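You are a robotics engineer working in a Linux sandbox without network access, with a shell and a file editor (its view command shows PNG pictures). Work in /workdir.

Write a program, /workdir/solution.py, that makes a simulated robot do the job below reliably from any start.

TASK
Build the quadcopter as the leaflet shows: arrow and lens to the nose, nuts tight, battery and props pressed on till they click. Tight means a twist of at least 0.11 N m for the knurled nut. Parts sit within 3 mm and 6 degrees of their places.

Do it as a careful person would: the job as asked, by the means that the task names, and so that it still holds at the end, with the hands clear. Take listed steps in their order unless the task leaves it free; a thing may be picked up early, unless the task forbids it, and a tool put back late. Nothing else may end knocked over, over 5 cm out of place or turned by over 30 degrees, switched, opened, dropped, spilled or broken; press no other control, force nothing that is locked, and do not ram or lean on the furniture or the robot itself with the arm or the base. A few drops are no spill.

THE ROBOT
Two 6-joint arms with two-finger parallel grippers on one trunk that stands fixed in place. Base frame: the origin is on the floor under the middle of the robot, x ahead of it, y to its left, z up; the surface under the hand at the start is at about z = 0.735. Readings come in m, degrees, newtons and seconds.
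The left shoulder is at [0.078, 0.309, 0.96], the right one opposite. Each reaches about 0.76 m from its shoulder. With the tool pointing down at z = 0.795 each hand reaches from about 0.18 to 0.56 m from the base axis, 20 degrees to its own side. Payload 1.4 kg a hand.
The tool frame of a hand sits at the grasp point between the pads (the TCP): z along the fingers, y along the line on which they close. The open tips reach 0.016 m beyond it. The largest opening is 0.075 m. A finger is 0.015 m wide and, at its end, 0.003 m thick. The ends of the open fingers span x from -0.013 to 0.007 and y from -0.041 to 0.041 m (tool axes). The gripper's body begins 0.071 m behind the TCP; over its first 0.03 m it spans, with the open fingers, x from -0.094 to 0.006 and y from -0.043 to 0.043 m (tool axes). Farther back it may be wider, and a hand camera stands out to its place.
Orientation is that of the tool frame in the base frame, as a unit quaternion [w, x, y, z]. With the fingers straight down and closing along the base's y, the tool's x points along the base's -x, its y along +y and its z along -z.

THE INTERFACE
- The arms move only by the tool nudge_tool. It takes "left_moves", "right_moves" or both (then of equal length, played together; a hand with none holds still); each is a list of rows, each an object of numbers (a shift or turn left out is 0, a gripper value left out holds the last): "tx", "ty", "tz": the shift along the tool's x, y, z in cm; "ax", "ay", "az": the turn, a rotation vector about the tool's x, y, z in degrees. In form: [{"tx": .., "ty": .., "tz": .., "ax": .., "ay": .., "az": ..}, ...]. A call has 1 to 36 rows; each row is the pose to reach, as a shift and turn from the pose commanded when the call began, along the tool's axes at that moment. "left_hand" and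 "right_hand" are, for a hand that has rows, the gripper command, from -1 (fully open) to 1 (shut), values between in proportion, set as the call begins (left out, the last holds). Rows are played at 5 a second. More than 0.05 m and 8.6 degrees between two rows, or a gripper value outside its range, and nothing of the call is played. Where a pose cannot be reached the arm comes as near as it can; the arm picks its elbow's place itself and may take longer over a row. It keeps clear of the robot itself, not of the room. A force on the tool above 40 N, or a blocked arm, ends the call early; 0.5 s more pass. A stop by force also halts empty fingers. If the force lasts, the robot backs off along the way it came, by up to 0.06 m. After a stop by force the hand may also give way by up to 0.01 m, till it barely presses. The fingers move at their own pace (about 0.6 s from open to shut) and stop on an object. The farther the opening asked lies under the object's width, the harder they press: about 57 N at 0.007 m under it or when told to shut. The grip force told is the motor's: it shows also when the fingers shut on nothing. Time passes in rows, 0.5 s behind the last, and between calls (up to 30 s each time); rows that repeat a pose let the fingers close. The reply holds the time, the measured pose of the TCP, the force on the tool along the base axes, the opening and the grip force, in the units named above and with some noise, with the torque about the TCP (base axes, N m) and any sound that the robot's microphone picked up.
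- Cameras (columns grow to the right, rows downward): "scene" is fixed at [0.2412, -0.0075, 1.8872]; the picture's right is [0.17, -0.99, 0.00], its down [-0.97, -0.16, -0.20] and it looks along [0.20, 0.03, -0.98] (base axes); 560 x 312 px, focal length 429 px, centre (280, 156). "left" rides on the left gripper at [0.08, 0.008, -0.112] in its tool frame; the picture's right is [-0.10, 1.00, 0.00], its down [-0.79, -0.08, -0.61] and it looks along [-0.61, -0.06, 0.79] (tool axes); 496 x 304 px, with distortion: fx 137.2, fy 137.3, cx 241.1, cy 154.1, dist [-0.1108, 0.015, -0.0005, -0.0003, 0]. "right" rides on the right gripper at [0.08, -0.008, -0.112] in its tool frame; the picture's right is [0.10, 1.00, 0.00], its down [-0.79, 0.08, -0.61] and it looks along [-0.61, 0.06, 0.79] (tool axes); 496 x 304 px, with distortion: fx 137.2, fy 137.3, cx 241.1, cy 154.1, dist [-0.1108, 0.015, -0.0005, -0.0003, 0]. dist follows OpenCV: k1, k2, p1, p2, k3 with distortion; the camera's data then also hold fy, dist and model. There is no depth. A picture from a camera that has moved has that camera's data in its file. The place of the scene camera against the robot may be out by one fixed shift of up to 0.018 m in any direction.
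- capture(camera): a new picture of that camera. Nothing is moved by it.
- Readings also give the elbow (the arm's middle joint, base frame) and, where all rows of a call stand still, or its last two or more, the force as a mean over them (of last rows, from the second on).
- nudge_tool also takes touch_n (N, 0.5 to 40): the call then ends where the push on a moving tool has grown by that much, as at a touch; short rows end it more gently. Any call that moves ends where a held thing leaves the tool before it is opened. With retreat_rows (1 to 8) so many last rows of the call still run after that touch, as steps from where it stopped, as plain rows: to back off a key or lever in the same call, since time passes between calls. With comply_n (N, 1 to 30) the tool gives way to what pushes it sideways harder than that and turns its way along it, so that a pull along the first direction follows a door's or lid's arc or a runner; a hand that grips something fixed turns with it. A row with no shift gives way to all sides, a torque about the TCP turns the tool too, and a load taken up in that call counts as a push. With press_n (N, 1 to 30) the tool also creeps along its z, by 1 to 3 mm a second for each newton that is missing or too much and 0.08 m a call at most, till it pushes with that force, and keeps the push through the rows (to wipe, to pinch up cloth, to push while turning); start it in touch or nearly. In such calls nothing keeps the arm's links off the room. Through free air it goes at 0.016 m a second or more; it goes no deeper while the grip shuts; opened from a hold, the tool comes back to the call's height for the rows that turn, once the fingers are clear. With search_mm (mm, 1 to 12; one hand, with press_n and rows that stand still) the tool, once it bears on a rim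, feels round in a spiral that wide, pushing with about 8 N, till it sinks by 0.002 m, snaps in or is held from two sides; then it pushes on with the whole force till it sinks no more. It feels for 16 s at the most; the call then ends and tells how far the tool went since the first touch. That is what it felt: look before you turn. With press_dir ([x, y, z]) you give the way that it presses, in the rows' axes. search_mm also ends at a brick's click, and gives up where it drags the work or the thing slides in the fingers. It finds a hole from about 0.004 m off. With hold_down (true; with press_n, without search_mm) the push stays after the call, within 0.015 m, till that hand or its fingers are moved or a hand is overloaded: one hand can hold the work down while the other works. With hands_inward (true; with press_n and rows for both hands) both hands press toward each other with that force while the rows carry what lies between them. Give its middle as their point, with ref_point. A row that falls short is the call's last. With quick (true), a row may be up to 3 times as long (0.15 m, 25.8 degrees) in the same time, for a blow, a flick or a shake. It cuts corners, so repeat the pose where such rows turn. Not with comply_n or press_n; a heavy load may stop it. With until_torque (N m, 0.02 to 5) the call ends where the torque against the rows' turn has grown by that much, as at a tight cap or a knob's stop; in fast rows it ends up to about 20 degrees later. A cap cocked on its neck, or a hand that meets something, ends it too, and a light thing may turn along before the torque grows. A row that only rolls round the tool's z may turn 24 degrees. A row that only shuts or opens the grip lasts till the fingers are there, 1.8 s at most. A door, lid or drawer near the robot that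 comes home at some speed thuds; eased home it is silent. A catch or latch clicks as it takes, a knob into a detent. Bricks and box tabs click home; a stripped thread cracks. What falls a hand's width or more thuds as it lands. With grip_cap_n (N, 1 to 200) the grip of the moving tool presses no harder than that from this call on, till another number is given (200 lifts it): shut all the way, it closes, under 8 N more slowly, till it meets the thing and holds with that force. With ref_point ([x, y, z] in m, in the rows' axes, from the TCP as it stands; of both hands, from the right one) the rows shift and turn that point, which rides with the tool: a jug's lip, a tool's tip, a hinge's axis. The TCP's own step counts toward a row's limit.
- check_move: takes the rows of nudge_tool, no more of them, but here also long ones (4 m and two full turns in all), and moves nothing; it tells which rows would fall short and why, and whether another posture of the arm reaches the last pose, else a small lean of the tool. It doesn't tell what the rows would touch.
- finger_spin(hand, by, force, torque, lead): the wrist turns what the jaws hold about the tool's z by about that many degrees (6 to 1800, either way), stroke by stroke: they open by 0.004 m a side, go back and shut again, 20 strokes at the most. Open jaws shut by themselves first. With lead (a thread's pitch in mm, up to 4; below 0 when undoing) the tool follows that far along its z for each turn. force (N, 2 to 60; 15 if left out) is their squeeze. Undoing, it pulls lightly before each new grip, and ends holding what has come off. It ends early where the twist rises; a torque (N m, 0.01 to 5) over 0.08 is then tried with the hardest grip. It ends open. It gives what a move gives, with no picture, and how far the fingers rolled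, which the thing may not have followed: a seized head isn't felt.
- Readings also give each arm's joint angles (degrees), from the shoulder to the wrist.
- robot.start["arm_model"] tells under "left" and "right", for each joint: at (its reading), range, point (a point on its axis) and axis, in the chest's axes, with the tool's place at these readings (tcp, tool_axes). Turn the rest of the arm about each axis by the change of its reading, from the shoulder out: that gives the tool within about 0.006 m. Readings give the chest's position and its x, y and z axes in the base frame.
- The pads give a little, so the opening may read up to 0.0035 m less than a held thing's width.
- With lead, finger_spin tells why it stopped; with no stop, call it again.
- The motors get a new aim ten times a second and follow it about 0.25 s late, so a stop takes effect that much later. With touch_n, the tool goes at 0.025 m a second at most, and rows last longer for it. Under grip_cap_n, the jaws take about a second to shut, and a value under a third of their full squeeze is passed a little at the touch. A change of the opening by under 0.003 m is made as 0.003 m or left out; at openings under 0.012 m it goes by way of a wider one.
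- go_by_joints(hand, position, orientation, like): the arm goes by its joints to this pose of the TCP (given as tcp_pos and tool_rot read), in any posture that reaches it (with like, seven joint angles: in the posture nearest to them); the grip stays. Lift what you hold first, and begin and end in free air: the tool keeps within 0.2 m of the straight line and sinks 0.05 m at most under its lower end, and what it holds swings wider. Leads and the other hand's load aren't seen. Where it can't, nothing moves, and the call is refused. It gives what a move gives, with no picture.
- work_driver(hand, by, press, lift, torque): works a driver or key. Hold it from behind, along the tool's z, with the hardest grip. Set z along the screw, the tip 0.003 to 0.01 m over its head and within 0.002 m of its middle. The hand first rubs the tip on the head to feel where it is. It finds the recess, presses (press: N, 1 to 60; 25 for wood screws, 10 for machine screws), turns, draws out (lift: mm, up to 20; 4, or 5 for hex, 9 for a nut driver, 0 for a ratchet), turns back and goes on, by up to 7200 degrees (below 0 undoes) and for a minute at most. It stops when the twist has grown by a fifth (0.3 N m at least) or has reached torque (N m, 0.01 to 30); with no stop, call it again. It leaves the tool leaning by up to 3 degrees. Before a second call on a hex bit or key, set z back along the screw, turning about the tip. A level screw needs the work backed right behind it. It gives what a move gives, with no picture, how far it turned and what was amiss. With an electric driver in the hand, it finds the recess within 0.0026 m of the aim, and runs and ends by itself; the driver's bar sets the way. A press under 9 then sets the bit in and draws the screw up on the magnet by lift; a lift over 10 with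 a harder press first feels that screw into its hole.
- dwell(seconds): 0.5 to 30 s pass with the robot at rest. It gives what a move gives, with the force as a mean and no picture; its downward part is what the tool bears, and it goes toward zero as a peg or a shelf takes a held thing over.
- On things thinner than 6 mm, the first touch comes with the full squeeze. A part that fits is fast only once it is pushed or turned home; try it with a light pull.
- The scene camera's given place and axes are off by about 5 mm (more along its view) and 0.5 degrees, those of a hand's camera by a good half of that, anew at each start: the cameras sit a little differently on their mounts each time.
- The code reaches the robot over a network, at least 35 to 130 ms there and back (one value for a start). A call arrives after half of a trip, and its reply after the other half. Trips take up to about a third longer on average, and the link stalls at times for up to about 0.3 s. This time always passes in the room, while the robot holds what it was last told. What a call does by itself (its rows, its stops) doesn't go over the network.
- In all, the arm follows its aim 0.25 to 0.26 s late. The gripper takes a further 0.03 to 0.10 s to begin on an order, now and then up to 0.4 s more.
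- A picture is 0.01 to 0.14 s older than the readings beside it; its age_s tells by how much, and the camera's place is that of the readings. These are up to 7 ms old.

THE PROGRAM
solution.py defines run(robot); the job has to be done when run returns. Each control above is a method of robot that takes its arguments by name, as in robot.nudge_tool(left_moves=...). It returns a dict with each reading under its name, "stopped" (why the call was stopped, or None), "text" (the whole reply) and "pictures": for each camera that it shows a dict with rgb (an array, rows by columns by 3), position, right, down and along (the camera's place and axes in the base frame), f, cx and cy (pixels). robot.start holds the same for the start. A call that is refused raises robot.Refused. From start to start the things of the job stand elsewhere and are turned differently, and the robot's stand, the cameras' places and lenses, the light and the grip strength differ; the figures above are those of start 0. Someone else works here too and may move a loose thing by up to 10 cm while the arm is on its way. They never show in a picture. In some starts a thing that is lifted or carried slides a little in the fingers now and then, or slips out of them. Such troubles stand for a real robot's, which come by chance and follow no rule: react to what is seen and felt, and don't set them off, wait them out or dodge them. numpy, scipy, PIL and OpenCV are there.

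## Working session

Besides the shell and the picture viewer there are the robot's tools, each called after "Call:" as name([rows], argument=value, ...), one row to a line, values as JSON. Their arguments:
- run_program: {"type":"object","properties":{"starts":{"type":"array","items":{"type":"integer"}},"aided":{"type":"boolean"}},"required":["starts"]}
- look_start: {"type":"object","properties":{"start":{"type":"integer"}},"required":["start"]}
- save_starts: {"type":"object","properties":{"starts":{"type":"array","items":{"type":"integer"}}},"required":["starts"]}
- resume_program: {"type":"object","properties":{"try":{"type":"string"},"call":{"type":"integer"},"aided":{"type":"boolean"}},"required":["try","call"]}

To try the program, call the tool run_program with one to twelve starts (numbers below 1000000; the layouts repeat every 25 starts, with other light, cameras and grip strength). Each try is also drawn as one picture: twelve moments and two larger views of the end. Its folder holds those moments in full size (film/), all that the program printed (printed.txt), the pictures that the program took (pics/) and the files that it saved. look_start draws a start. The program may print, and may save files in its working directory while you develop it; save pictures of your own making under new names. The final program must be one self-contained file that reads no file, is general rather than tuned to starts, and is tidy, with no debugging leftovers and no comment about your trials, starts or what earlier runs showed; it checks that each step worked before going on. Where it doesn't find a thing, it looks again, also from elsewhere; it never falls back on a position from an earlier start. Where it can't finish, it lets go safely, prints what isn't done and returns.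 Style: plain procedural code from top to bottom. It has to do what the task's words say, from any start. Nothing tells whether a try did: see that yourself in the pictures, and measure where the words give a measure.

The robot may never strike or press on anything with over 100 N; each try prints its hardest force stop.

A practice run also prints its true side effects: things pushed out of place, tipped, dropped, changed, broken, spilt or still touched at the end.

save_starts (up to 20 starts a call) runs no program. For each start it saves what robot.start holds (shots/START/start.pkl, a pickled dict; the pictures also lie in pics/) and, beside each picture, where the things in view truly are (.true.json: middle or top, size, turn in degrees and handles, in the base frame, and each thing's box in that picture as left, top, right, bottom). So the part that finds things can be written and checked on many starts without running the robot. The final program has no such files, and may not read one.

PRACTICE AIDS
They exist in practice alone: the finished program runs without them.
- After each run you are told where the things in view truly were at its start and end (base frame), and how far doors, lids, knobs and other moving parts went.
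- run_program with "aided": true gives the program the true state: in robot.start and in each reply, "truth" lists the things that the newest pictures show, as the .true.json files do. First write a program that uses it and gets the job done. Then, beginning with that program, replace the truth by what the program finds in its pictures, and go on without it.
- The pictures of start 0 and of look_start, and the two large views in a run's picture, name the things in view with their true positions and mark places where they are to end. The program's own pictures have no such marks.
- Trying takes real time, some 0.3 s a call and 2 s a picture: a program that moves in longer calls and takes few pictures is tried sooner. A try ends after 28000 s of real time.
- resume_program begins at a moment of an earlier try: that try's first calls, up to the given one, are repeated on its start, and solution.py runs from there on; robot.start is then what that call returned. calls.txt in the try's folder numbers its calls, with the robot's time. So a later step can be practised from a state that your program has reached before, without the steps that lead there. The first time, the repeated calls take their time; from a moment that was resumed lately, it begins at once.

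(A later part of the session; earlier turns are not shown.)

Call:
run_program(starts=[198,209,200,201,202,203,205,206,208,210,211,216])

```text
start 198: the program ran to its end; ended at 3319 s after 1432 calls; force stops 0; side effects: none; picture: runs/030_start198/film.png
truly, at the start (base frame, m): motor arm middle [0.372, 0.317, 0.762], turned -96.0 degrees; motor arm middle [0.467, 0.255, 0.762], turned 90.0 degrees; motor arm middle [0.529, 0.255, 0.762], turned 90.0 degrees; motor arm middle [0.642, 0.297, 0.762], turned 97.0 degrees; arm clamp plate middle [0.435, 0.13, 0.757], turned -90.0 degrees; motor driver board middle [0.561, 0.1, 0.754], turned 81.0 degrees; autopilot board middle [0.635, 0.011, 0.751], turned 124.0 degrees; nose camera middle [0.726, 0.303, 0.758], turned 141.0 degrees; top deck middle [0.613, -0.253, 0.766], turned 177.0 degrees; knurled nut middle [0.535, -0.512, 0.753], turned 104.0 degrees; knurled nut middle [0.53, -0.34, 0.753], turned -93.0 degrees; knurled nut middle [0.431, -0.5, 0.753], turned 161.0 degrees; knurled nut middle [0.478, -0.529, 0.741], turned -133.0 degrees; clip-in battery middle [0.64, -0.405, 0.761], turned -100.0 degrees; orange push-on prop middle [0.491, -0.206, 0.754], turned 1.0 degrees; green push-on prop middle [0.575, -0.505, 0.754], turned -80.0 degrees
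truly, at the end (base frame, m): motor arm middle [0.515, -0.124, 0.765], turned -137.0 degrees; motor arm middle [0.633, -0.016, 0.765], turned 42.0 degrees; motor arm middle [0.628, -0.128, 0.765], turned -47.0 degrees; motor arm middle [0.52, -0.011, 0.765], turned 133.0 degrees; arm clamp plate middle [0.574, -0.069, 0.756], turned -93.0 degrees; motor driver board middle [0.574, -0.07, 0.762], turned -3.0 degrees; autopilot board middle [0.574, -0.07, 0.77], turned -93.0 degrees; nose camera middle [0.511, -0.066, 0.762], turned -93.0 degrees; top deck middle [0.561, -0.069, 0.777], turned -93.0 degrees; knurled nut middle [0.604, -0.042, 0.793], turned 147.0 degrees; knurled nut middle [0.546, -0.039, 0.793], turned -48.0 degrees; clip-in battery middle [0.574, -0.069, 0.801], turned -92.0 degrees; orange push-on prop middle [0.665, -0.168, 0.784], turned -1.0 degrees; green push-on prop middle [0.476, -0.16, 0.784], turned 43.0 degrees; orange push-on prop middle [0.483, 0.029, 0.784], turned 28.0 degrees; green push-on prop middle [0.673, 0.021, 0.784], turned 12.0 degrees
The quadcopter is built.

start 209: the program ran to its end; ended at 3366 s after 1329 calls; force stops 0; side effects: none; picture: runs/030_start209/film.png
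truly, at the start (base frame, m): motor arm middle [0.409, 0.364, 0.762], turned 97.0 degrees; motor arm middle [0.512, 0.391, 0.762], turned 62.0 degrees; motor arm middle [0.555, 0.073, 0.762], turned -27.0 degrees; motor arm middle [0.636, 0.427, 0.762], turned -111.0 degrees; arm clamp plate middle [0.435, 0.18, 0.757], turned -90.0 degrees; motor driver board middle [0.57, -0.117, 0.751], turned -104.0 degrees; autopilot board middle [0.615, 0.18, 0.757], turned -90.0 degrees; nose camera middle [0.64, 0.253, 0.758], turned 21.0 degrees; top deck middle [0.619, -0.247, 0.766], turned 169.0 degrees; knurled nut middle [0.398, -0.061, 0.753], turned 169.0 degrees; knurled nut middle [0.345, -0.044, 0.743], turned -102.0 degrees; knurled nut middle [0.368, 0.015, 0.753], turned -91.0 degrees; knurled nut middle [0.388, -0.135, 0.753], turned -168.0 degrees; clip-in battery middle [0.597, -0.398, 0.761], turned 165.0 degrees; orange push-on prop middle [0.4, -0.375, 0.757], turned -90.0 degrees; green push-on prop middle [0.486, -0.253, 0.754], turned 153.0 degrees
truly, at the end (base frame, m): motor arm middle [0.632, 0.034, 0.765], turned 42.0 degrees; motor arm middle [0.515, -0.074, 0.765], turned -137.0 degrees; motor arm middle [0.627, -0.079, 0.765], turned -47.0 degrees; motor arm middle [0.519, 0.039, 0.765], turned 133.0 degrees; arm clamp plate middle [0.573, -0.02, 0.756], turned -93.0 degrees; motor driver board middle [0.573, -0.02, 0.762], turned -93.0 degrees; autopilot board middle [0.573, -0.02, 0.77], turned -93.0 degrees; nose camera middle [0.509, -0.017, 0.762], turned -92.0 degrees; top deck middle [0.561, -0.019, 0.777], turned -92.0 degrees; knurled nut middle [0.545, 0.01, 0.793], turned 143.0 degrees; knurled nut middle [0.603, 0.008,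 0.793], turned -157.0 degrees; clip-in battery middle [0.574, -0.02, 0.801], turned 87.0 degrees; orange push-on prop middle [0.663, -0.118, 0.784], turned 14.0 degrees; green push-on prop middle [0.475, -0.111, 0.784], turned 43.0 degrees; orange push-on prop middle [0.483, 0.078, 0.784], turned 133.0 degrees; green push-on prop middle [0.673, 0.069, 0.784], turned 162.0 degrees
The quadcopter is built.

start 200: the program ran to its end; ended at 2646 s after 1084 calls; force stops 0; side effects: none; picture: runs/030_start200/film.png
truly, at the start (base frame, m): motor arm middle [0.498, 0.465, 0.746], turned 176.0 degrees; motor arm middle [0.372, 0.361, 0.762], turned -71.0 degrees; motor arm middle [0.479, 0.305, 0.762], turned 90.0 degrees; motor arm middle [0.541, 0.305, 0.762], turned 90.0 degrees; arm clamp plate middle [0.385, 0.18, 0.757], turned -90.0 degrees; motor driver board middle [0.403, 0.024, 0.751], turned 164.0 degrees; autopilot board middle [0.584, 0.087, 0.751], turned 45.0 degrees; nose camera middle [0.592, 0.338, 0.758], turned 41.0 degrees; top deck middle [0.592, -0.23, 0.766], turned -90.0 degrees; knurled nut middle [0.346, 0.024, 0.753], turned 100.0 degrees; knurled nut middle [0.397, 0.093, 0.753], turned 0.0 degrees; knurled nut middle [0.503, -0.249, 0.753], turned -12.0 degrees; knurled nut middle [0.436, -0.327, 0.753], turned -18.0 degrees; clip-in battery middle [0.579, -0.423, 0.761], turned -148.0 degrees; orange push-on prop middle [0.325, -0.346, 0.754], turned 71.0 degrees; green push-on prop middle [0.504, -0.139, 0.754], turned -34.0 degrees
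truly, at the end (base frame, m): motor arm middle [0.467, -0.075, 0.765], turned -136.0 degrees; motor arm middle [0.47, 0.039, 0.765], turned 134.0 degrees; motor arm middle [0.579, -0.078, 0.765], turned -47.0 degrees; motor arm middle [0.583, 0.035, 0.765], turned 43.0 degrees; arm clamp plate middle [0.525, -0.02, 0.756], turned -92.0 degrees; motor driver board middle [0.524, -0.02, 0.762], turned 88.0 degrees; autopilot board middle [0.524, -0.02, 0.77], turned -92.0 degrees; nose camera middle [0.461, -0.018, 0.762], turned -92.0 degrees; top deck middle [0.511, -0.02, 0.777], turned -92.0 degrees; knurled nut middle [0.555, 0.008, 0.793], turned 167.0 degrees; knurled nut middle [0.553, -0.05, 0.793], turned -40.0 degrees; knurled nut middle [0.495, -0.048, 0.793], turned 21.0 degrees; knurled nut middle [0.497, 0.01, 0.793], turned 49.0 degrees; clip-in battery middle [0.524, -0.02, 0.801], turned -92.0 degrees; orange push-on prop middle [0.616, -0.118, 0.784], turned 14.0 degrees; green push-on prop middle [0.428, -0.112, 0.784], turned -136.0 degrees
The quadcopter is built.

start 201: the program ran to its end; ended at 2655 s after 1008 calls; force stops 0; side effects: none; picture: runs/030_start201/film.png
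truly, at the start (base frame, m): motor arm middle [0.355, 0.305, 0.762], turned 90.0 degrees; motor arm middle [0.457, 0.421, 0.762], turned -2.0 degrees; motor arm middle [0.479, 0.305, 0.762], turned 90.0 degrees; motor arm middle [0.596, 0.182, 0.762], turned 83.0 degrees; arm clamp plate middle [0.385, 0.18, 0.757], turned -90.0 degrees; motor driver board middle [0.327, -0.037, 0.751], turned -151.0 degrees; autopilot board middle [0.54, 0.071, 0.751], turned -103.0 degrees; nose camera middle [0.614, 0.364, 0.758], turned -1.0 degrees; top deck middle [0.592, -0.23, 0.766], turned -90.0 degrees; knurled nut middle [0.513, -0.226, 0.753], turned -177.0 degrees; knurled nut middle [0.345, -0.155, 0.753], turned 28.0 degrees; knurled nut middle [0.391, -0.216, 0.753], turned 58.0 degrees; clip-in battery middle [0.584, -0.445, 0.761], turned -159.0 degrees; orange push-on prop middle [0.335, -0.382, 0.754], turned -91.0 degrees; green push-on prop middle [0.501, -0.124, 0.754], turned -154.0 degrees; orange push-on prop middle [0.513, -0.338, 0.754], turned 91.0 degrees
truly, at the end (base frame, m): motor arm middle [0.471, 0.039, 0.765], turned 133.0 degrees; motor arm middle [0.467, -0.075, 0.765], turned -137.0 degrees; motor arm middle [0.585, 0.034, 0.765], turned 42.0 degrees; motor arm middle [0.579, -0.079, 0.765], turned -48.0 degrees; arm clamp plate middle [0.526, -0.02, 0.756], turned 177.0 degrees; nose camera middle [0.462, -0.017, 0.762], turned -93.0 degrees; top deck middle [0.512, -0.02, 0.777], turned -93.0 degrees; knurled nut middle [0.497, 0.01, 0.793], turned -112.0 degrees; knurled nut middle [0.555, 0.008, 0.793], turned 113.0 degrees; clip-in battery middle [0.525, -0.021, 0.801], turned -92.0 degrees; orange push-on prop middle [0.434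, 0.078, 0.784], turned -47.0 degrees; green push-on prop middle [0.625, 0.07, 0.784], turned 162.0 degrees; orange push-on prop middle [0.616, -0.119, 0.784], turned 13.0 degrees; green push-on prop middle [0.427, -0.111, 0.784], turned 43.0 degrees; racing drone middle [0.458, 0.781, 0.963], turned -2.0 degrees
The quadcopter is built.

start 202: the program ran to its end; ended at 2315 s after 965 calls; force stops 0; side effects: none; picture: runs/030_start202/film.png
truly, at the start (base frame, m): motor arm middle [0.307, -0.021, 0.762], turned 159.0 degrees; motor arm middle [0.328, 0.414, 0.758], turned -98.0 degrees; motor arm middle [0.451, 0.058, 0.762], turned 174.0 degrees; motor arm middle [0.546, 0.298, 0.762], turned 2.0 degrees; arm clamp plate middle [0.335, 0.13, 0.757], turned -90.0 degrees; motor driver board middle [0.47, 0.132, 0.756], turned 79.0 degrees; autopilot board middle [0.511, 0.234, 0.751], turned 92.0 degrees; nose camera middle [0.632, -0.071, 0.758], turned -80.0 degrees; top deck middle [0.542, -0.28, 0.766], turned -90.0 degrees; knurled nut middle [0.335, -0.163, 0.753], turned -45.0 degrees; clip-in battery middle [0.503, -0.356, 0.761], turned 108.0 degrees; orange push-on prop middle [0.305, -0.303, 0.755], turned -156.0 degrees; green push-on prop middle [0.392, -0.425, 0.757], turned -90.0 degrees; orange push-on prop middle [0.438, -0.425, 0.757], turned -90.0 degrees; green push-on prop middle [0.346, -0.425, 0.757], turned -90.0 degrees; carbon arm middle [0.199, 0.634, 0.952], turned 3.0 degrees
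truly, at the end (base frame, m): motor arm middle [0.529, -0.129, 0.765], turned -47.0 degrees; motor arm middle [0.421, -0.011, 0.765], turned 133.0 degrees; motor arm middle [0.534, -0.015, 0.765], turned 44.0 degrees; motor arm middle [0.416, -0.124, 0.765], turned -137.0 degrees; arm clamp plate middle [0.476, -0.07, 0.756], turned 177.0 degrees; motor driver board middle [0.476, -0.07, 0.762], turned 87.0 degrees; nose camera middle [0.412, -0.067, 0.762], turned -92.0 degrees; top deck middle [0.462, -0.07, 0.777], turned -93.0 degrees; knurled nut middle [0.448, -0.04, 0.793], turned 115.0 degrees; knurled nut middle [0.506, -0.042, 0.793], turned 38.0 degrees; knurled nut middle [0.445, -0.098, 0.793], turned -49.0 degrees; clip-in battery middle [0.475, -0.07, 0.801], turned 88.0 degrees; orange push-on prop middle [0.566, -0.168, 0.784], turned 178.0 degrees; green push-on prop middle [0.573, 0.022, 0.784], turned 28.0 degrees; orange push-on prop middle [0.384, 0.028, 0.784], turned -47.0 degrees; green push-on prop middle [0.376, -0.161, 0.784], turned 43.0 degrees
The quadcopter is built.

start 203: the program ran to its end; ended at 3070 s after 1151 calls; force stops 0; side effects: none; picture: runs/030_start203/film.png
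truly, at the start (base frame, m): motor arm middle [0.373, 0.47, 0.762], turned -96.0 degrees; motor arm middle [0.458, 0.55, 0.762], turned -82.0 degrees; motor arm middle [0.529, 0.405, 0.762], turned 90.0 degrees; motor arm middle [0.622, 0.536, 0.761], turned 169.0 degrees; arm clamp plate middle [0.435, 0.28, 0.757], turned -90.0 degrees; motor driver board middle [0.485, 0.19, 0.753], turned 149.0 degrees; autopilot board middle [0.605, 0.289, 0.756], turned 118.0 degrees; nose camera middle [0.591, 0.459, 0.758], turned 74.0 degrees; top deck middle [0.593, -0.105, 0.766], turned 168.0 degrees; knurled nut middle [0.449, -0.368, 0.753], turned -106.0 degrees; knurled nut middle [0.446, 0.108, 0.753], turned -73.0 degrees; knurled nut middle [0.439, -0.093, 0.753], turned -116.0 degrees; knurled nut middle [0.56, -0.017, 0.753], turned -123.0 degrees; clip-in battery middle [0.613, -0.238, 0.761], turned 152.0 degrees; orange push-on prop middle [0.4, -0.275, 0.757], turned -90.0 degrees; green push-on prop middle [0.497, -0.297, 0.754], turned 83.0 degrees
truly, at the end (base frame, m): motor arm middle [0.634, 0.134, 0.765], turned 43.0 degrees; motor arm middle [0.52, 0.139, 0.765], turned 133.0 degrees; motor arm middle [0.629, 0.022, 0.765], turned -46.0 degrees; motor arm middle [0.516, 0.025, 0.765], turned -137.0 degrees; arm clamp plate middle [0.575, 0.08, 0.756], turned 178.0 degrees; motor driver board middle [0.575, 0.08, 0.762], turned 177.0 degrees; autopilot board middle [0.575, 0.08, 0.77], turned -92.0 degrees; nose camera middle [0.512, 0.083, 0.762], turned -93.0 degrees; top deck middle [0.562, 0.081, 0.777], turned -92.0 degrees; knurled nut middle [0.548, 0.11, 0.793], turned -34.0 degrees; clip-in battery middle [0.575, 0.08, 0.801],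 turned 88.0 degrees; orange push-on prop middle [0.484, 0.178, 0.784], turned -47.0 degrees; green push-on prop middle [0.477, -0.012, 0.784], turned 43.0 degrees; orange push-on prop middle [0.667, -0.017, 0.784], turned 13.0 degrees; green push-on prop middle [0.674, 0.17, 0.784], turned 162.0 degrees; grey project board middle [0.555, 0.08, 0.745], turned -90.0 degrees
The quadcopter is built.

start 205: the program ran to its end; ended at 2719 s after 1034 calls; force stops 0; side effects: none; picture: runs/030_start205/film.png
truly, at the start (base frame, m): motor arm middle [0.31, -0.038, 0.762], turned 1.0 degrees; motor arm middle [0.475, 0.351, 0.762], turned 180.0 degrees; motor arm middle [0.32, 0.357, 0.762], turned -88.0 degrees; motor arm middle [0.491, 0.255, 0.762], turned 90.0 degrees; arm clamp plate middle [0.335, 0.13, 0.757], turned -90.0 degrees; motor driver board middle [0.317, -0.097, 0.751], turned -2.0 degrees; autopilot board middle [0.515, 0.13, 0.757], turned -90.0 degrees; nose camera middle [0.531, 0.073, 0.758], turned -32.0 degrees; top deck middle [0.521, -0.247, 0.766], turned -171.0 degrees; knurled nut middle [0.335, -0.21, 0.753], turned -117.0 degrees; knurled nut middle [0.27, -0.125, 0.753], turned -80.0 degrees; knurled nut middle [0.316, -0.165, 0.753], turned -74.0 degrees; knurled nut middle [0.314, -0.487, 0.753], turned -125.0 degrees; clip-in battery middle [0.53, -0.373, 0.761], turned 48.0 degrees; orange push-on prop middle [0.385, -0.408, 0.755], turned -80.0 degrees; green push-on prop middle [0.476, -0.503, 0.754], turned -85.0 degrees
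truly, at the end (base frame, m): motor arm middle [0.529, -0.129, 0.765], turned -47.0 degrees; motor arm middle [0.417, -0.124, 0.765], turned -137.0 degrees; motor arm middle [0.42, -0.012, 0.765], turned 133.0 degrees; motor arm middle [0.534, -0.016, 0.765], turned 43.0 degrees; arm clamp plate middle [0.475, -0.07, 0.756], turned 177.0 degrees; motor driver board middle [0.475, -0.07, 0.762], turned -93.0 degrees; autopilot board middle [0.475, -0.07, 0.77], turned -93.0 degrees; nose camera middle [0.412, -0.067, 0.762], turned -93.0 degrees; top deck middle [0.462, -0.069, 0.777], turned -93.0 degrees; knurled nut middle [0.503, -0.1, 0.793], turned -50.0 degrees; knurled nut middle [0.445, -0.098, 0.793], turned 151.0 degrees; clip-in battery middle [0.475, -0.07, 0.801], turned 88.0 degrees; orange push-on prop middle [0.565, -0.168, 0.784], turned -47.0 degrees; green push-on prop middle [0.377, -0.161, 0.784], turned 44.0 degrees; orange push-on prop middle [0.383, 0.028, 0.784], turned -46.0 degrees; green push-on prop middle [0.574, 0.02, 0.784], turned 43.0 degrees
The quadcopter is built.

start 206: the program ran to its end; ended at 3065 s after 1369 calls; force stops 0; side effects: none; picture: runs/030_start206/film.png
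truly, at the start (base frame, m): motor arm middle [0.384, 0.252, 0.762], turned 84.0 degrees; motor arm middle [0.405, 0.36, 0.762], turned 3.0 degrees; motor arm middle [0.47, 0.26, 0.762], turned -106.0 degrees; motor arm middle [0.686, 0.309, 0.762], turned -167.0 degrees; arm clamp plate middle [0.385, 0.13, 0.757], turned -90.0 degrees; motor driver board middle [0.323, 0.052, 0.751], turned 160.0 degrees; autopilot board middle [0.541, 0.109, 0.754], turned 17.0 degrees; nose camera middle [0.595, 0.18, 0.758], turned -81.0 degrees; top deck middle [0.549, -0.296, 0.766], turned 88.0 degrees; knurled nut middle [0.459, -0.231, 0.753], turned -76.0 degrees; knurled nut middle [0.368, -0.339, 0.753], turned -3.0 degrees; knurled nut middle [0.314, -0.023, 0.753], turned 93.0 degrees; clip-in battery middle [0.579, -0.492, 0.761], turned 69.0 degrees; orange push-on prop middle [0.336, -0.467, 0.754], turned -54.0 degrees; green push-on prop middle [0.45, -0.484, 0.754], turned 100.0 degrees; orange push-on prop middle [0.488, -0.425, 0.757], turned -90.0 degrees
truly, at the end (base frame, m): motor arm middle [0.58, -0.011, 0.765], turned 46.0 degrees; motor arm middle [0.466, -0.016, 0.765], turned 137.0 degrees; motor arm middle [0.584, -0.124, 0.765], turned -42.0 degrees; motor arm middle [0.47, -0.129, 0.765], turned -132.0 degrees; arm clamp plate middle [0.525, -0.07, 0.756], turned -178.0 degrees; motor driver board middle [0.524, -0.07, 0.762], turned 92.0 degrees; autopilot board middle [0.524, -0.07, 0.77], turned -88.0 degrees; nose camera middle [0.461, -0.072, 0.762], turned -87.0 degrees; top deck middle [0.511, -0.071, 0.777], turned -87.0 degrees; knurled nut middle [0.552, -0.04, 0.793], turned 5.0 degrees; knurled nut middle [0.494, -0.042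, 0.793], turned -78.0 degrees; knurled nut middle [0.555, -0.098, 0.793], turned 179.0 degrees; knurled nut middle [0.497, -0.1, 0.793], turned 15.0 degrees; clip-in battery middle [0.524, -0.071, 0.801], turned 93.0 degrees; orange push-on prop middle [0.426, 0.021, 0.784], turned 137.0 degrees; green push-on prop middle [0.434, -0.169, 0.784], turned 48.0 degrees
The quadcopter is built.

start 208: the program ran to its end; ended at 3239 s after 1367 calls; force stops 0; side effects: none; picture: runs/030_start208/film.png
truly, at the start (base frame, m): motor arm middle [0.487, 0.41, 0.746], turned 4.0 degrees; motor arm middle [0.601, 0.254, 0.762], turned 117.0 degrees; motor arm middle [0.414, 0.287, 0.762], turned -176.0 degrees; motor arm middle [0.712, 0.344, 0.762], turned -90.0 degrees; arm clamp plate middle [0.435, 0.13, 0.757], turned -90.0 degrees; motor driver board middle [0.393, -0.021, 0.751], turned 27.0 degrees; autopilot board middle [0.636, 0.06, 0.751], turned -57.0 degrees; nose camera middle [0.595, 0.362, 0.758], turned 14.0 degrees; top deck middle [0.642, -0.28, 0.766], turned -90.0 degrees; knurled nut middle [0.551, 0.028, 0.753], turned -76.0 degrees; knurled nut middle [0.394, -0.209, 0.753], turned 83.0 degrees; knurled nut middle [0.346, -0.227, 0.743], turned 88.0 degrees; knurled nut middle [0.413, -0.33, 0.753], turned 66.0 degrees; clip-in battery middle [0.637, -0.478, 0.761], turned -144.0 degrees; orange push-on prop middle [0.562, -0.186, 0.754], turned -156.0 degrees; green push-on prop middle [0.52, -0.518, 0.754], turned 1.0 degrees
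truly, at the end (base frame, m): motor arm middle [0.521, -0.011, 0.765], turned 133.0 degrees; motor arm middle [0.635, -0.017, 0.765], turned 41.0 degrees; motor arm middle [0.629, -0.129, 0.765], turned -48.0 degrees; motor arm middle [0.516, -0.123, 0.765], turned -137.0 degrees; arm clamp plate middle [0.575, -0.069, 0.756], turned 177.0 degrees; motor driver board middle [0.575, -0.07, 0.762], turned -3.0 degrees; autopilot board middle [0.575, -0.07, 0.77], turned -93.0 degrees; nose camera middle [0.511, -0.067, 0.762], turned -92.0 degrees; top deck middle [0.562, -0.069, 0.777], turned -93.0 degrees; knurled nut middle [0.603, -0.1, 0.793], turned -100.0 degrees; knurled nut middle [0.545, -0.098, 0.793], turned 7.0 degrees; knurled nut middle [0.605, -0.042, 0.793], turned -127.0 degrees; knurled nut middle [0.547, -0.04, 0.793], turned -3.0 degrees; clip-in battery middle [0.575, -0.069, 0.801], turned -93.0 degrees; orange push-on prop middle [0.665, -0.169, 0.784], turned 13.0 degrees; green push-on prop middle [0.476, -0.16, 0.784], turned 43.0 degrees
The quadcopter is built.

start 210: the program ran to its end; ended at 2474 s after 1009 calls; force stops 0; side effects: none; picture: runs/030_start210/film.png
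truly, at the start (base frame, m): motor arm middle [0.354, -0.05, 0.762], turned -91.0 degrees; motor arm middle [0.367, 0.205, 0.762], turned 90.0 degrees; motor arm middle [0.44, 0.205, 0.762], turned -99.0 degrees; motor arm middle [0.491, 0.205, 0.762], turned 90.0 degrees; arm clamp plate middle [0.335, 0.08, 0.757], turned -90.0 degrees; motor driver board middle [0.31, 0.261, 0.751], turned 103.0 degrees; autopilot board middle [0.544, 0.038, 0.751], turned -57.0 degrees; nose camera middle [0.536, 0.27, 0.758], turned -129.0 degrees; top deck middle [0.499, -0.245, 0.766], turned 121.0 degrees; knurled nut middle [0.309, -0.061, 0.753], turned 10.0 degrees; knurled nut middle [0.359, -0.229, 0.753], turned -34.0 degrees; knurled nut middle [0.264, -0.229, 0.753], turned 23.0 degrees; clip-in battery middle [0.528, -0.425, 0.761], turned 99.0 degrees; orange push-on prop middle [0.26, -0.544, 0.754], turned -106.0 degrees; green push-on prop middle [0.491, -0.564, 0.754], turned 71.0 degrees; orange push-on prop middle [0.376, -0.51, 0.754], turned 79.0 degrees
truly, at the end (base frame, m): motor arm middle [0.529, -0.179, 0.765], turned -49.0 degrees; motor arm middle [0.534, -0.065, 0.765], turned 43.0 degrees; motor arm middle [0.416, -0.173, 0.765], turned -138.0 degrees; motor arm middle [0.421, -0.061, 0.765], turned 133.0 degrees; arm clamp plate middle [0.476, -0.119, 0.756], turned 178.0 degrees; autopilot board middle [0.476, -0.12, 0.77], turned -93.0 degrees; nose camera middle [0.412, -0.117, 0.762], turned -93.0 degrees; top deck middle [0.463, -0.119, 0.777], turned -92.0 degrees; knurled nut middle [0.445, -0.147, 0.793], turned -70.0 degrees; knurled nut middle [0.448, -0.089, 0.793], turned 104.0 degrees; clip-in battery middle [0.476, -0.119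, 0.801], turned 88.0 degrees; orange push-on prop middle [0.384, -0.021, 0.784], turned -47.0 degrees; green push-on prop middle [0.376, -0.209, 0.784], turned -138.0 degrees; orange push-on prop middle [0.565, -0.22, 0.784], turned 132.0 degrees; green push-on prop middle [0.574, -0.028, 0.784], turned -152.0 degrees; carbon arm middle [0.199, 0.584, 0.952], turned 3.0 degrees
The quadcopter is built.

start 211: the program ran to its end; ended at 1642 s after 610 calls; force stops 0; side effects: none; picture: runs/030_start211/film.png
truly, at the start (base frame, m): motor arm middle [0.305, 0.305, 0.762], turned 90.0 degrees; motor arm middle [0.367, 0.305, 0.762], turned 90.0 degrees; motor arm middle [0.457, 0.282, 0.762], turned -130.0 degrees; motor arm middle [0.548, 0.393, 0.762], turned -20.0 degrees; arm clamp plate middle [0.335, 0.18, 0.757], turned -90.0 degrees; motor driver board middle [0.349, 0.059, 0.751], turned 28.0 degrees; autopilot board middle [0.515, 0.18, 0.757], turned -90.0 degrees; nose camera middle [0.538, 0.24, 0.758], turned -6.0 degrees; top deck middle [0.542, -0.23, 0.766], turned -90.0 degrees; knurled nut middle [0.354, -0.15, 0.753], turned 104.0 degrees; knurled nut middle [0.267, 0.03, 0.753], turned -158.0 degrees; knurled nut middle [0.48, 0.1, 0.753], turned -169.0 degrees; knurled nut middle [0.266, -0.105, 0.753], turned -19.0 degrees; clip-in battery middle [0.505, -0.353, 0.761], turned 31.0 degrees; orange push-on prop middle [0.3, -0.375, 0.757], turned -90.0 degrees; green push-on prop middle [0.393, -0.253, 0.754], turned -22.0 degrees
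truly, at the end (base frame, m): motor arm middle [0.419, 0.038, 0.765], turned 135.0 degrees; motor arm middle [0.528, -0.079, 0.765], turned -49.0 degrees; motor arm middle [0.535, 0.033, 0.765], turned 40.0 degrees; motor arm middle [0.416, -0.074, 0.765], turned -138.0 degrees; arm clamp plate middle [0.475, -0.02, 0.756], turned 178.0 degrees; motor driver board middle [0.474, -0.02, 0.762], turned -92.0 degrees; autopilot board middle [0.474, -0.02, 0.77], turned -92.0 degrees; nose camera middle [0.411, -0.017, 0.762], turned -92.0 degrees; top deck middle [0.462, -0.019, 0.777], turned -92.0 degrees; knurled nut middle [0.503, -0.05, 0.793], turned 163.0 degrees; knurled nut middle [0.447, 0.01, 0.793], turned -110.0 degrees; knurled nut middle [0.505, 0.008, 0.793], turned -174.0 degrees; knurled nut middle [0.445, -0.048, 0.793], turned -163.0 degrees; clip-in battery middle [0.541, -0.266, 0.763], turned 159.0 degrees; orange push-on prop middle [0.3, -0.375, 0.757], turned -90.0 degrees; green push-on prop middle [0.393, -0.253, 0.754], turned -23.0 degrees
Not done: battery, green prop 1, green prop 2, orange prop 1, orange prop 2.

start 216: the program ran to its end; ended at 2395 s after 1038 calls; force stops 0; side effects: none; picture: runs/030_start216/film.png
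truly, at the start (base frame, m): motor arm middle [0.305, 0.355, 0.762], turned 90.0 degrees; motor arm middle [0.367, 0.355, 0.762], turned 90.0 degrees; motor arm middle [0.429, 0.355, 0.762], turned 90.0 degrees; motor arm middle [0.491, 0.355, 0.762], turned 90.0 degrees; arm clamp plate middle [0.335, 0.23, 0.757], turned -90.0 degrees; motor driver board middle [0.27, 0.48, 0.748], turned 171.0 degrees; autopilot board middle [0.515, 0.23, 0.757], turned -90.0 degrees; nose camera middle [0.62, 0.413, 0.758], turned -35.0 degrees; top deck middle [0.519, -0.19, 0.766], turned 23.0 degrees; knurled nut middle [0.365, -0.129, 0.753], turned 48.0 degrees; knurled nut middle [0.408, -0.201, 0.753], turned -126.0 degrees; clip-in battery middle [0.535, -0.34, 0.761], turned 15.0 degrees; orange push-on prop middle [0.299, -0.286, 0.754], turned 30.0 degrees; green push-on prop middle [0.392, -0.325, 0.757], turned -90.0 degrees; orange push-on prop middle [0.462, -0.442, 0.745], turned -178.0 degrees; green push-on prop middle [0.32, -0.035, 0.754], turned -32.0 degrees
truly, at the end (base frame, m): motor arm middle [0.419, -0.029, 0.765], turned -132.0 degrees; motor arm middle [0.527, 0.09, 0.765], turned 47.0 degrees; motor arm middle [0.532, -0.023, 0.765], turned -42.0 degrees; motor arm middle [0.414, 0.085, 0.765], turned 137.0 degrees; arm clamp plate middle [0.473, 0.031, 0.756], turned 3.0 degrees; motor driver board middle [0.473, 0.031, 0.762], turned 93.0 degrees; autopilot board middle [0.473, 0.031, 0.77], turned -87.0 degrees; nose camera middle [0.409, 0.028, 0.762], turned -88.0 degrees; top deck middle [0.46, 0.031, 0.777], turned -87.0 degrees; knurled nut middle [0.443, 0.058, 0.793], turned 79.0 degrees; knurled nut middle [0.446, 0.0, 0.793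], turned -39.0 degrees; knurled nut middle [0.501, 0.061, 0.793], turned -81.0 degrees; clip-in battery middle [0.473, 0.031, 0.801], turned 93.0 degrees; orange push-on prop middle [0.572, -0.059, 0.784], turned 18.0 degrees; green push-on prop middle [0.383, -0.069, 0.784], turned 48.0 degrees; orange push-on prop middle [0.374, 0.122, 0.784], turned -118.0 degrees
The quadcopter is built.
```

```bash
cd /workdir; ls runs/030_start211/film | head -20; ls runs/030_start211/pics | tail -40 | grep png | tr '\n' ' '; tail -75 runs/030_start211/calls.txt | cut -c1-120 | awk '{printf "%s | ", $0} END {print ""}' | cut -c1-5000
```

```text
00_0s.png
01_44s.png
02_116s.png
03_177s.png
04_268s.png
05_378s.png
06_586s.png
07_805s.png
08_1051s.png
09_1229s.png
10_1437s.png
11_1642s.png
529_right.png 531_right.png 533_right.png 544_right.png 578_right.png 582_left.png 584_left.png 589_left.png 591_left.png 593_left.png 605_left.png 640_left.png 644_right.png 646_right.png 651_right.png 657_right.png 659_right.png 661_right.png 663_right.png 665_right.png 536 1424.5 s nudge_tool | 537 1424.6 s capture | 538 1427.1 s nudge_tool | 539 1427.1 s capture | 540 1429.8 s nudge_tool | 541 1432.2 s nudge_tool | 542 1434.6 s nudge_tool | 543 1437.0 s nudge_tool | 544 1439.4 s nudge_tool | 545 1442.4 s nudge_tool | 546 1444.2 s nudge_tool | 547 1446.2 s nudge_tool | 548 1449.0 s nudge_tool | 549 1454.7 s nudge_tool | 550 1454.8 s capture | 551 1457.7 s nudge_tool | 552 1462.5 s nudge_tool | 553 1466.9 s nudge_tool | 554 1471.4 s nudge_tool | 555 1475.8 s nudge_tool | 556 1480.0 s nudge_tool | 557 1484.6 s nudge_tool | 558 1489.3 s nudge_tool | 559 1493.7 s nudge_tool | 560 1498.1 s nudge_tool | 561 1502.5 s nudge_tool | 562 1507.2 s nudge_tool | 563 1511.6 s nudge_tool | 564 1516.1 s nudge_tool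 | 565 1520.5 s nudge_tool | 566 1524.9 s nudge_tool | 567 1529.4 s nudge_tool | 568 1535.4 s nudge_tool | 569 1540.0 s nudge_tool | 570 1545.7 s nudge_tool | 571 1549.9 s nudge_tool | 572 1551.8 s nudge_tool | 573 1552.6 s go_by_joints | 574 1554.6 s nudge_tool | 575 1555.8 s nudge_tool | 576 1558.0 s nudge_tool | 577 1560.6 s nudge_tool | 578 1562.0 s nudge_tool | 579 1562.8 s go_by_joints | 580 1564.8 s nudge_tool | 581 1566.0 s nudge_tool | 582 1568.2 s nudge_tool | 583 1570.6 s nudge_tool | 584 1570.7 s capture | 585 1576.2 s nudge_tool | 586 1576.9 s go_by_joints | 587 1580.8 s nudge_tool | 588 1580.9 s capture | 589 1584.0 s nudge_tool | 590 1584.1 s capture | 591 1586.4 s nudge_tool | 592 1589.4 s nudge_tool | 593 1590.4 s nudge_tool | 594 1592.4 s nudge_tool | 595 1592.5 s capture | 596 1594.6 s nudge_tool | 597 1595.4 s go_by_joints | 598 1599.3 s nudge_tool | 599 1602.7 s nudge_tool | 600 1602.8 s capture | 601 1607.0 s nudge_tool | 602 1607.1 s capture | 603 1619.4 s nudge_tool | 604 1619.5 s capture | 605 1623.7 s nudge_tool | 606 1623.8 s capture | 607 1627.8 s nudge_tool | 608 1627.8 s capture | 609 1637.8 s nudge_tool | 610 1641.6 s nudge_tool | 
```

View /workdir/runs/030_start211/film.png

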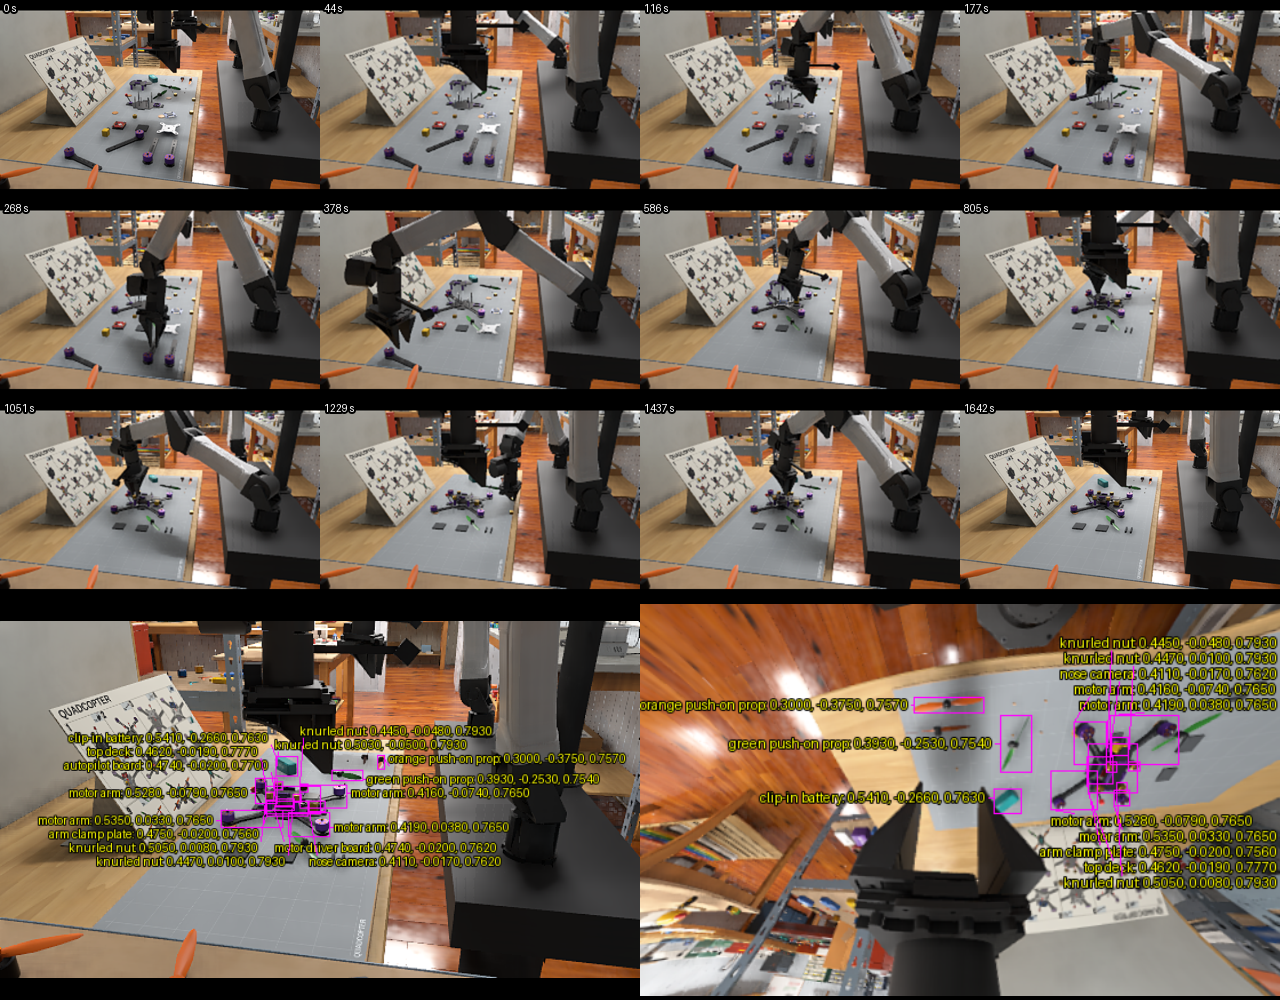

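```bash
cd /workdir && cat src/k_spot.py; sed -n '/^def rested/,/^def /p' src/*.py | head -40; cat runs/030_start211/pics/646_right.json | cut -c1-900
```

```text
LYING = {kind: [shifted(T, -carry(T, ANCHOR[kind][None])[0] * [1, 1, 0])
                for T in (rested(kind, pose(R=R)) for R in LOOKS[kind][3])] for kind in LOOKS}
END_FOR_END = pose((0, 0, 0.012), turn(1, 180))


def standing_about(name):
    """The shapes and poses of the other things that are known and not held."""
    return [(SHAPES[thing['kind']], thing['T']) for other, thing in THINGS.items()
            if other != name and thing['known'] and not thing['hand']]


def likely_spots(name, views, count):
    """Places on the table where the views show the part's telling colour; without one, its stand and its last place."""
    colour = LOOKS[THINGS[name]['kind']][0]
    centre, cell, size = np.array([-0.01, 0, 0.008]), 0.003, (146, 426)
    if colour not in TINTS:
        return [STAND * [1, 1, 0]] + [THINGS[name]['T'][:3, 3] * [1, 1, 0]] * ('seen' in THINGS[name])
    total, weights = 0, 0.3
    for view in views:
        image, weight = ground_picture(view, centre, cell, size, standing_about(name))
        total, weights = total + tint_score(image, colour).clip(0) * weight, weights + weight
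    scores = cv2.GaussianBlur(total / weights, (0, 0), 2) - 0.05
    return [ground_grid(centre, cell, size)[spot] * [1, 1, 0] for spot in peaks(scores, count, 8)]


def best_views(views, point, count):
    """The views that show the ground round a point best."""
    worth = [ground_picture(view, point, 0.003, (16, 16), [])[1].mean() for view in views]
    return [views[i] for i in np.argsort(worth)[::-1][:count] if worth[i] > 0.25 * max(worth) > 0]


def refined(name, T, views, H):
    """The pose near T at which the part rests on the heights H and suits the views, and how well its edges do."""
    kind = THINGS[name]['kind']
    for spread in (spreads((2.5, 2.5, 1), (3, 3, 4)), spreads((1, 1, .5), (1.5, 1.5, 2))):
        if kind != 'clamp' or np.linalg.norm((T[:3, 3] - STAND)[:2]) > 0.012:
            T = rested(kind, T, H)
        L = lever(carry(T, SHAPES[kind]['middle'][None])[0], T[:3, 3])
        P, merit = L @ np.diag(spread ** 2) @ L.T, 0
        for view in views:
            scene = {**{key: value for key, value in view['scene'].items() if key not in THINGS},
                     **dict(enumerate(standing_about(name))), name: (SHAPES[kind], T)}
            S = np.diag(np.r_[spreads(.6, .5), .2] ** 2)
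            S[:6, :6] += P
            fit = fit_outlines(view, scene, [name], S, ARMS[view['hand']]['errors'][SWELL])
            if fit and fit[2][0] > 6:
                T = nudged(T, P @ np.linalg.solve(S, fit[0])[:6])
                P = P - P @ np.linalg.solve(np.eye(7) + fit[1] @ S, fit[1])[:6, :6] @ P
                merit += fit[2][0] * (fit[3][0] - 0.4) - fit[4] / 2
    return T, merit


def hole_shows(view, T):
    """By what share the middle of an upright nut's top is darker than the face round it."""
    spots = np.mgrid[-1:2, -1:2].reshape(2, -1).T[:, None] + np.r_[[(0, 0)], ring(0, 0, 4.8, 12)]
    level = sample(view['image'], project(view, carry(T, np.insert(spots, 2, 12, -1) * MM)))[..., :2].mean(-1)
    return np.clip(1 - level[:, 0] / (level[:, 1:].min(1) + 0.01), 0.1, 0.3).max()


def likeness(name, T, views):
    """How well the views show the part at T: the score, and its share of a perfect one."""
    shape, is_nut = SHAPES[THINGS[name]['kind']], THINGS[name]['kind'] == 'nut'
    T = T @ END_FOR_END if is_nut and lean(T) > 150 else T
    middle, cell = carry(T, shape['middle'][None])[0], 0.0012
    size, score, whole = fft.next_fast_len(int(2.6 * shape['radius'] / cell) + 16), 0, 3
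    for view in views:
        scores, (perfect,) = match(shape, [T], [view], middle, cell, size + size % 2, standing_about(name))
        own = best_shifts(scores, cell, 0.0018)[0][0]
        score += own * (0.5 + 3.3 * hole_shows(view, T) if is_nut and lean(T) < 30 else 1)
        whole += perfect
    return score, score / whole


def may_balance(kind, T, H):
    """Whether a part's weight lies so near to an edge of the board that it may or may not have tipped over it."""
    ground = height_at(H, carry(T, SKIN[kind]))
    under = height_at(H, carry(T, WEIGHT_AT[kind][None]) + np.insert(ring(0, 0, 6, 8), 2, 0, 1) * MM)
    return bool(ground.min() < 0 and ground.max() == under.max() == 0 and gap_between(rested(kind, T, H), T)[1] > 8)


def poses_at(name, spot, views, reach, H):
    """Tries every way that the part can lie within reach of a spot; gives its likeness and pose, the best first."""
    kind = THINGS[name]['kind']
    shape, symmetry = SHAPES[kind], LOOKS[kind][2]
    views = best_views(views, spot, 3)
    if not views:
        return []
    extent = np.linalg.norm(shape['points'] - ANCHOR[kind], axis=1).max()
    cell, step = np.clip(extent / 16, 0.0012, 0.0028), np.clip(0.7 / extent, 6, 15)
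    size = 2 * fft.next_fast_len(int((1.15 * extent + reach) / cell) + 4)
    ground = shifted(np.eye(4), spot + UP * min(height_at(H, spot), 0))
    if kind == 'clamp':
        ground[2, 3] = 0.005
    found = []
    for lying in LYING[kind]:
        poses = ground @ pose(R=turn(2, np.arange(0, symmetry, step))) @ lying
        scores = match(shape, poses, views, carry(poses[0], ANCHOR[kind][None])[0], cell, size, standing_about(name))[0]
        scores, shifts = best_shifts(scores, cell, reach)
        tops = (scores >= np.roll(scores, 1)) & (scores >= np.roll(scores, -1))
        tops = [i for i in np.argsort(-scores) if tops[i]][:4 if kind in ('autopilot', 'camera') else 2]
        found += [(scores[i], shifted(poses[i], shifts[i])) for i in tops]
    least = max(0.75 * max(score for score, _ in found), 0)
    found = [T for score, T in found if score > least]
    level = [refined(name, T, views, None) for T in found if may_balance(kind, T, H)]
    found = [refined(name, T, views, H) for T in found] + [(T, merit) for T, merit in level if may_balance(kind, T, H)]
    found = [(likeness(name, T, views), T, merit) for T, merit in found]
    found.sort(key=lambda f: -(0.12 * f[0][0] + f[2] * (kind != 'nut')) * (1 + 0.1 * f[1][2, 2]))
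    return [(share, T) for (_, share), T, _ in found]


def note_lying(name, T):
    """Takes a loose part to be at T; one that stands on level ground is known to touch it all round.

    A nut's two ends look alike: it keeps its way up, and one that has toppled off the board points away from it.
    """
    off_board = unit(T[:3, 3] - T[:3, 3].clip((-0.205, -0.44, -1), (0.165, 0.44, 1)))
    if THINGS[name]['kind'] == 'nut' and T[:3, 2] @ (THINGS[name]['T'][:3, 2] + 0.9 * off_board) < 0:
        T = T @ END_FOR_END
    put(name, T, spreads(1, 2))
    rest = rested(THINGS[name]['kind'], T, heights([name]))
    if lean(rest) < 0.2 and lean(T) < 5 and min(abs(rest[2, 3]), abs(rest[2, 3] - TABLE_TOP)) < 0.0003:
        learn(thing_slopes(name)[2:5], twist_between(T, rest)[2:5], spreads(.15, .25)[2:5])


def find_parts(views):
    """Looks in the views for every part whose place is not known; tells whether all are known now."""
    for kind in LOOKS:
        missing = [name for name, thing in THINGS.items() if thing['kind'] == kind and not thing['known']]
        tried = []
        while missing:
            name, H = missing.pop(0), heights()
            outcomes = [(likeness(name, T, best_views(views, T[:3, 3], 3))[1], T) for _, T in tried]
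            for spot in likely_spots(name, views, 6):
                if all(np.linalg.norm(spot - other) > 0.012 for other, _ in tried) and all(o[0] < 0.4 for o in outcomes):
                    for share, T in poses_at(name, spot, views, LOOKS[kind][1] * MM, H)[:1]:
                        tried.append((spot, T))
                        outcomes.append((share, T))
            share, T = max(outcomes, key=lambda o: o[0], default=(0, None))
            if share > 0.2:
                note_lying(name, T)
    return all(thing['known'] for thing in THINGS.values())


def look_round(point, hand=None):
    """Pictures of a place from two sides, by the hand that is nearer to it unless one is given."""
    hand = hand or ('left' if carry(inverse(WORLD['stand']), point[None])[0, 1] > 0 else 'right')
    views, maps = [], terrain()
    for swing in (30, -30):
        q = viewing_angles(hand, point * [1, 1, 0], 0.09, maps, swing, 15)
        if q is not None and travel(hand, q, maps):
            views.append(look(hand))
    return views


def find_again(name):
    """Forgets where a part is and looks for it: near its last place first, then everywhere and from close by."""
    thing = THINGS[name]
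    last = carry(place_of(name), ANCHOR[thing['kind']][None])[0]
    thing.update(known=False, hand=None, placed=False)
    if thing.get('seen'):
        find_parts(look_round(last))
    for shift in (0.02, -0.04):
        if not thing['known']:
            views = survey(shift)
            find_parts(views)
            for spot in likely_spots(name, views, 3):
                if not thing['known']:
                    find_parts(look_round(spot))
    return thing['known']
def rested(kind, T, H=None):
    """The pose near T in which a part lies at rest on the heights H, or on level ground."""
    for _ in range(4):
        points, centre = carry(T, SKIN[kind]), T[:3, 3] + T[:3, :3] @ WEIGHT_AT[kind]
        arms, ground = points - centre, 0 if H is None else height_at(H, points)
        rise = np.c_[np.ones(len(points)), arms[:, 1], -arms[:, 0]]
        sink, *tilt = linprog([1, 0, 0], -rise, points[:, 2] - ground, bounds=[(-1, 1), (-.12, .12), (-.12, .12)]).x
        step = np.r_[0, 0, sink, tilt, 0]
        T = nudged(T, lever(centre, T[:3, 3]) @ step)
        if np.abs(tilt).max() < 0.01:
            break
    return T
# ---------------------------------------------------------------- moving arms with soft, sticky joints

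STIFFNESS = np.radians([80, 80, 80, 10, 10, 10.0])
# A joint moves only when its command leads by some degrees: more under load, and not the same to both sides.
LOAD_FRICTION, SLACK = np.array([0, .12, 0, .5, 0, 0]), np.array([0, -.29, -.16, -.03, 0, 0])
PARKED = np.array([-15, 5, 95, 75, 90, 0.0])
OPEN = 0.075


def begin_arms(robot):
{"position": [0.4391, -0.2594, 0.876], "right": [0.812, 0.5836, 0.0101], "down": [0.3012, -0.4338, 0.8492], "along": [0.4999, -0.6865, -0.5279], "f": 137.2, "cx": 241.1, "cy": 154.1, "fy": 137.3, "dist": [-0.1108, 0.015, -0.0005, -0.0003, 0], "model": "radial", "age_s": 0.021}
```

```bash
cd /workdir && python3 - <<'E'
import cv2,numpy as np
ns=['644_right','646_right','651_right','657_right','659_right','661_right','663_right','665_right']
ims=[]
for n in ns:
    im=cv2.imread(f'runs/030_start211/pics/{n}.png');cv2.putText(im,n,(4,16),0,.5,(0,255,255),1);ims.append(im)
ims.append(ims[0]*0)
cv2.imwrite('v/a.png',np.vstack([np.hstack(ims[i:i+3]) for i in range(0,9,3)]))
E
```

```text
(no output)
```

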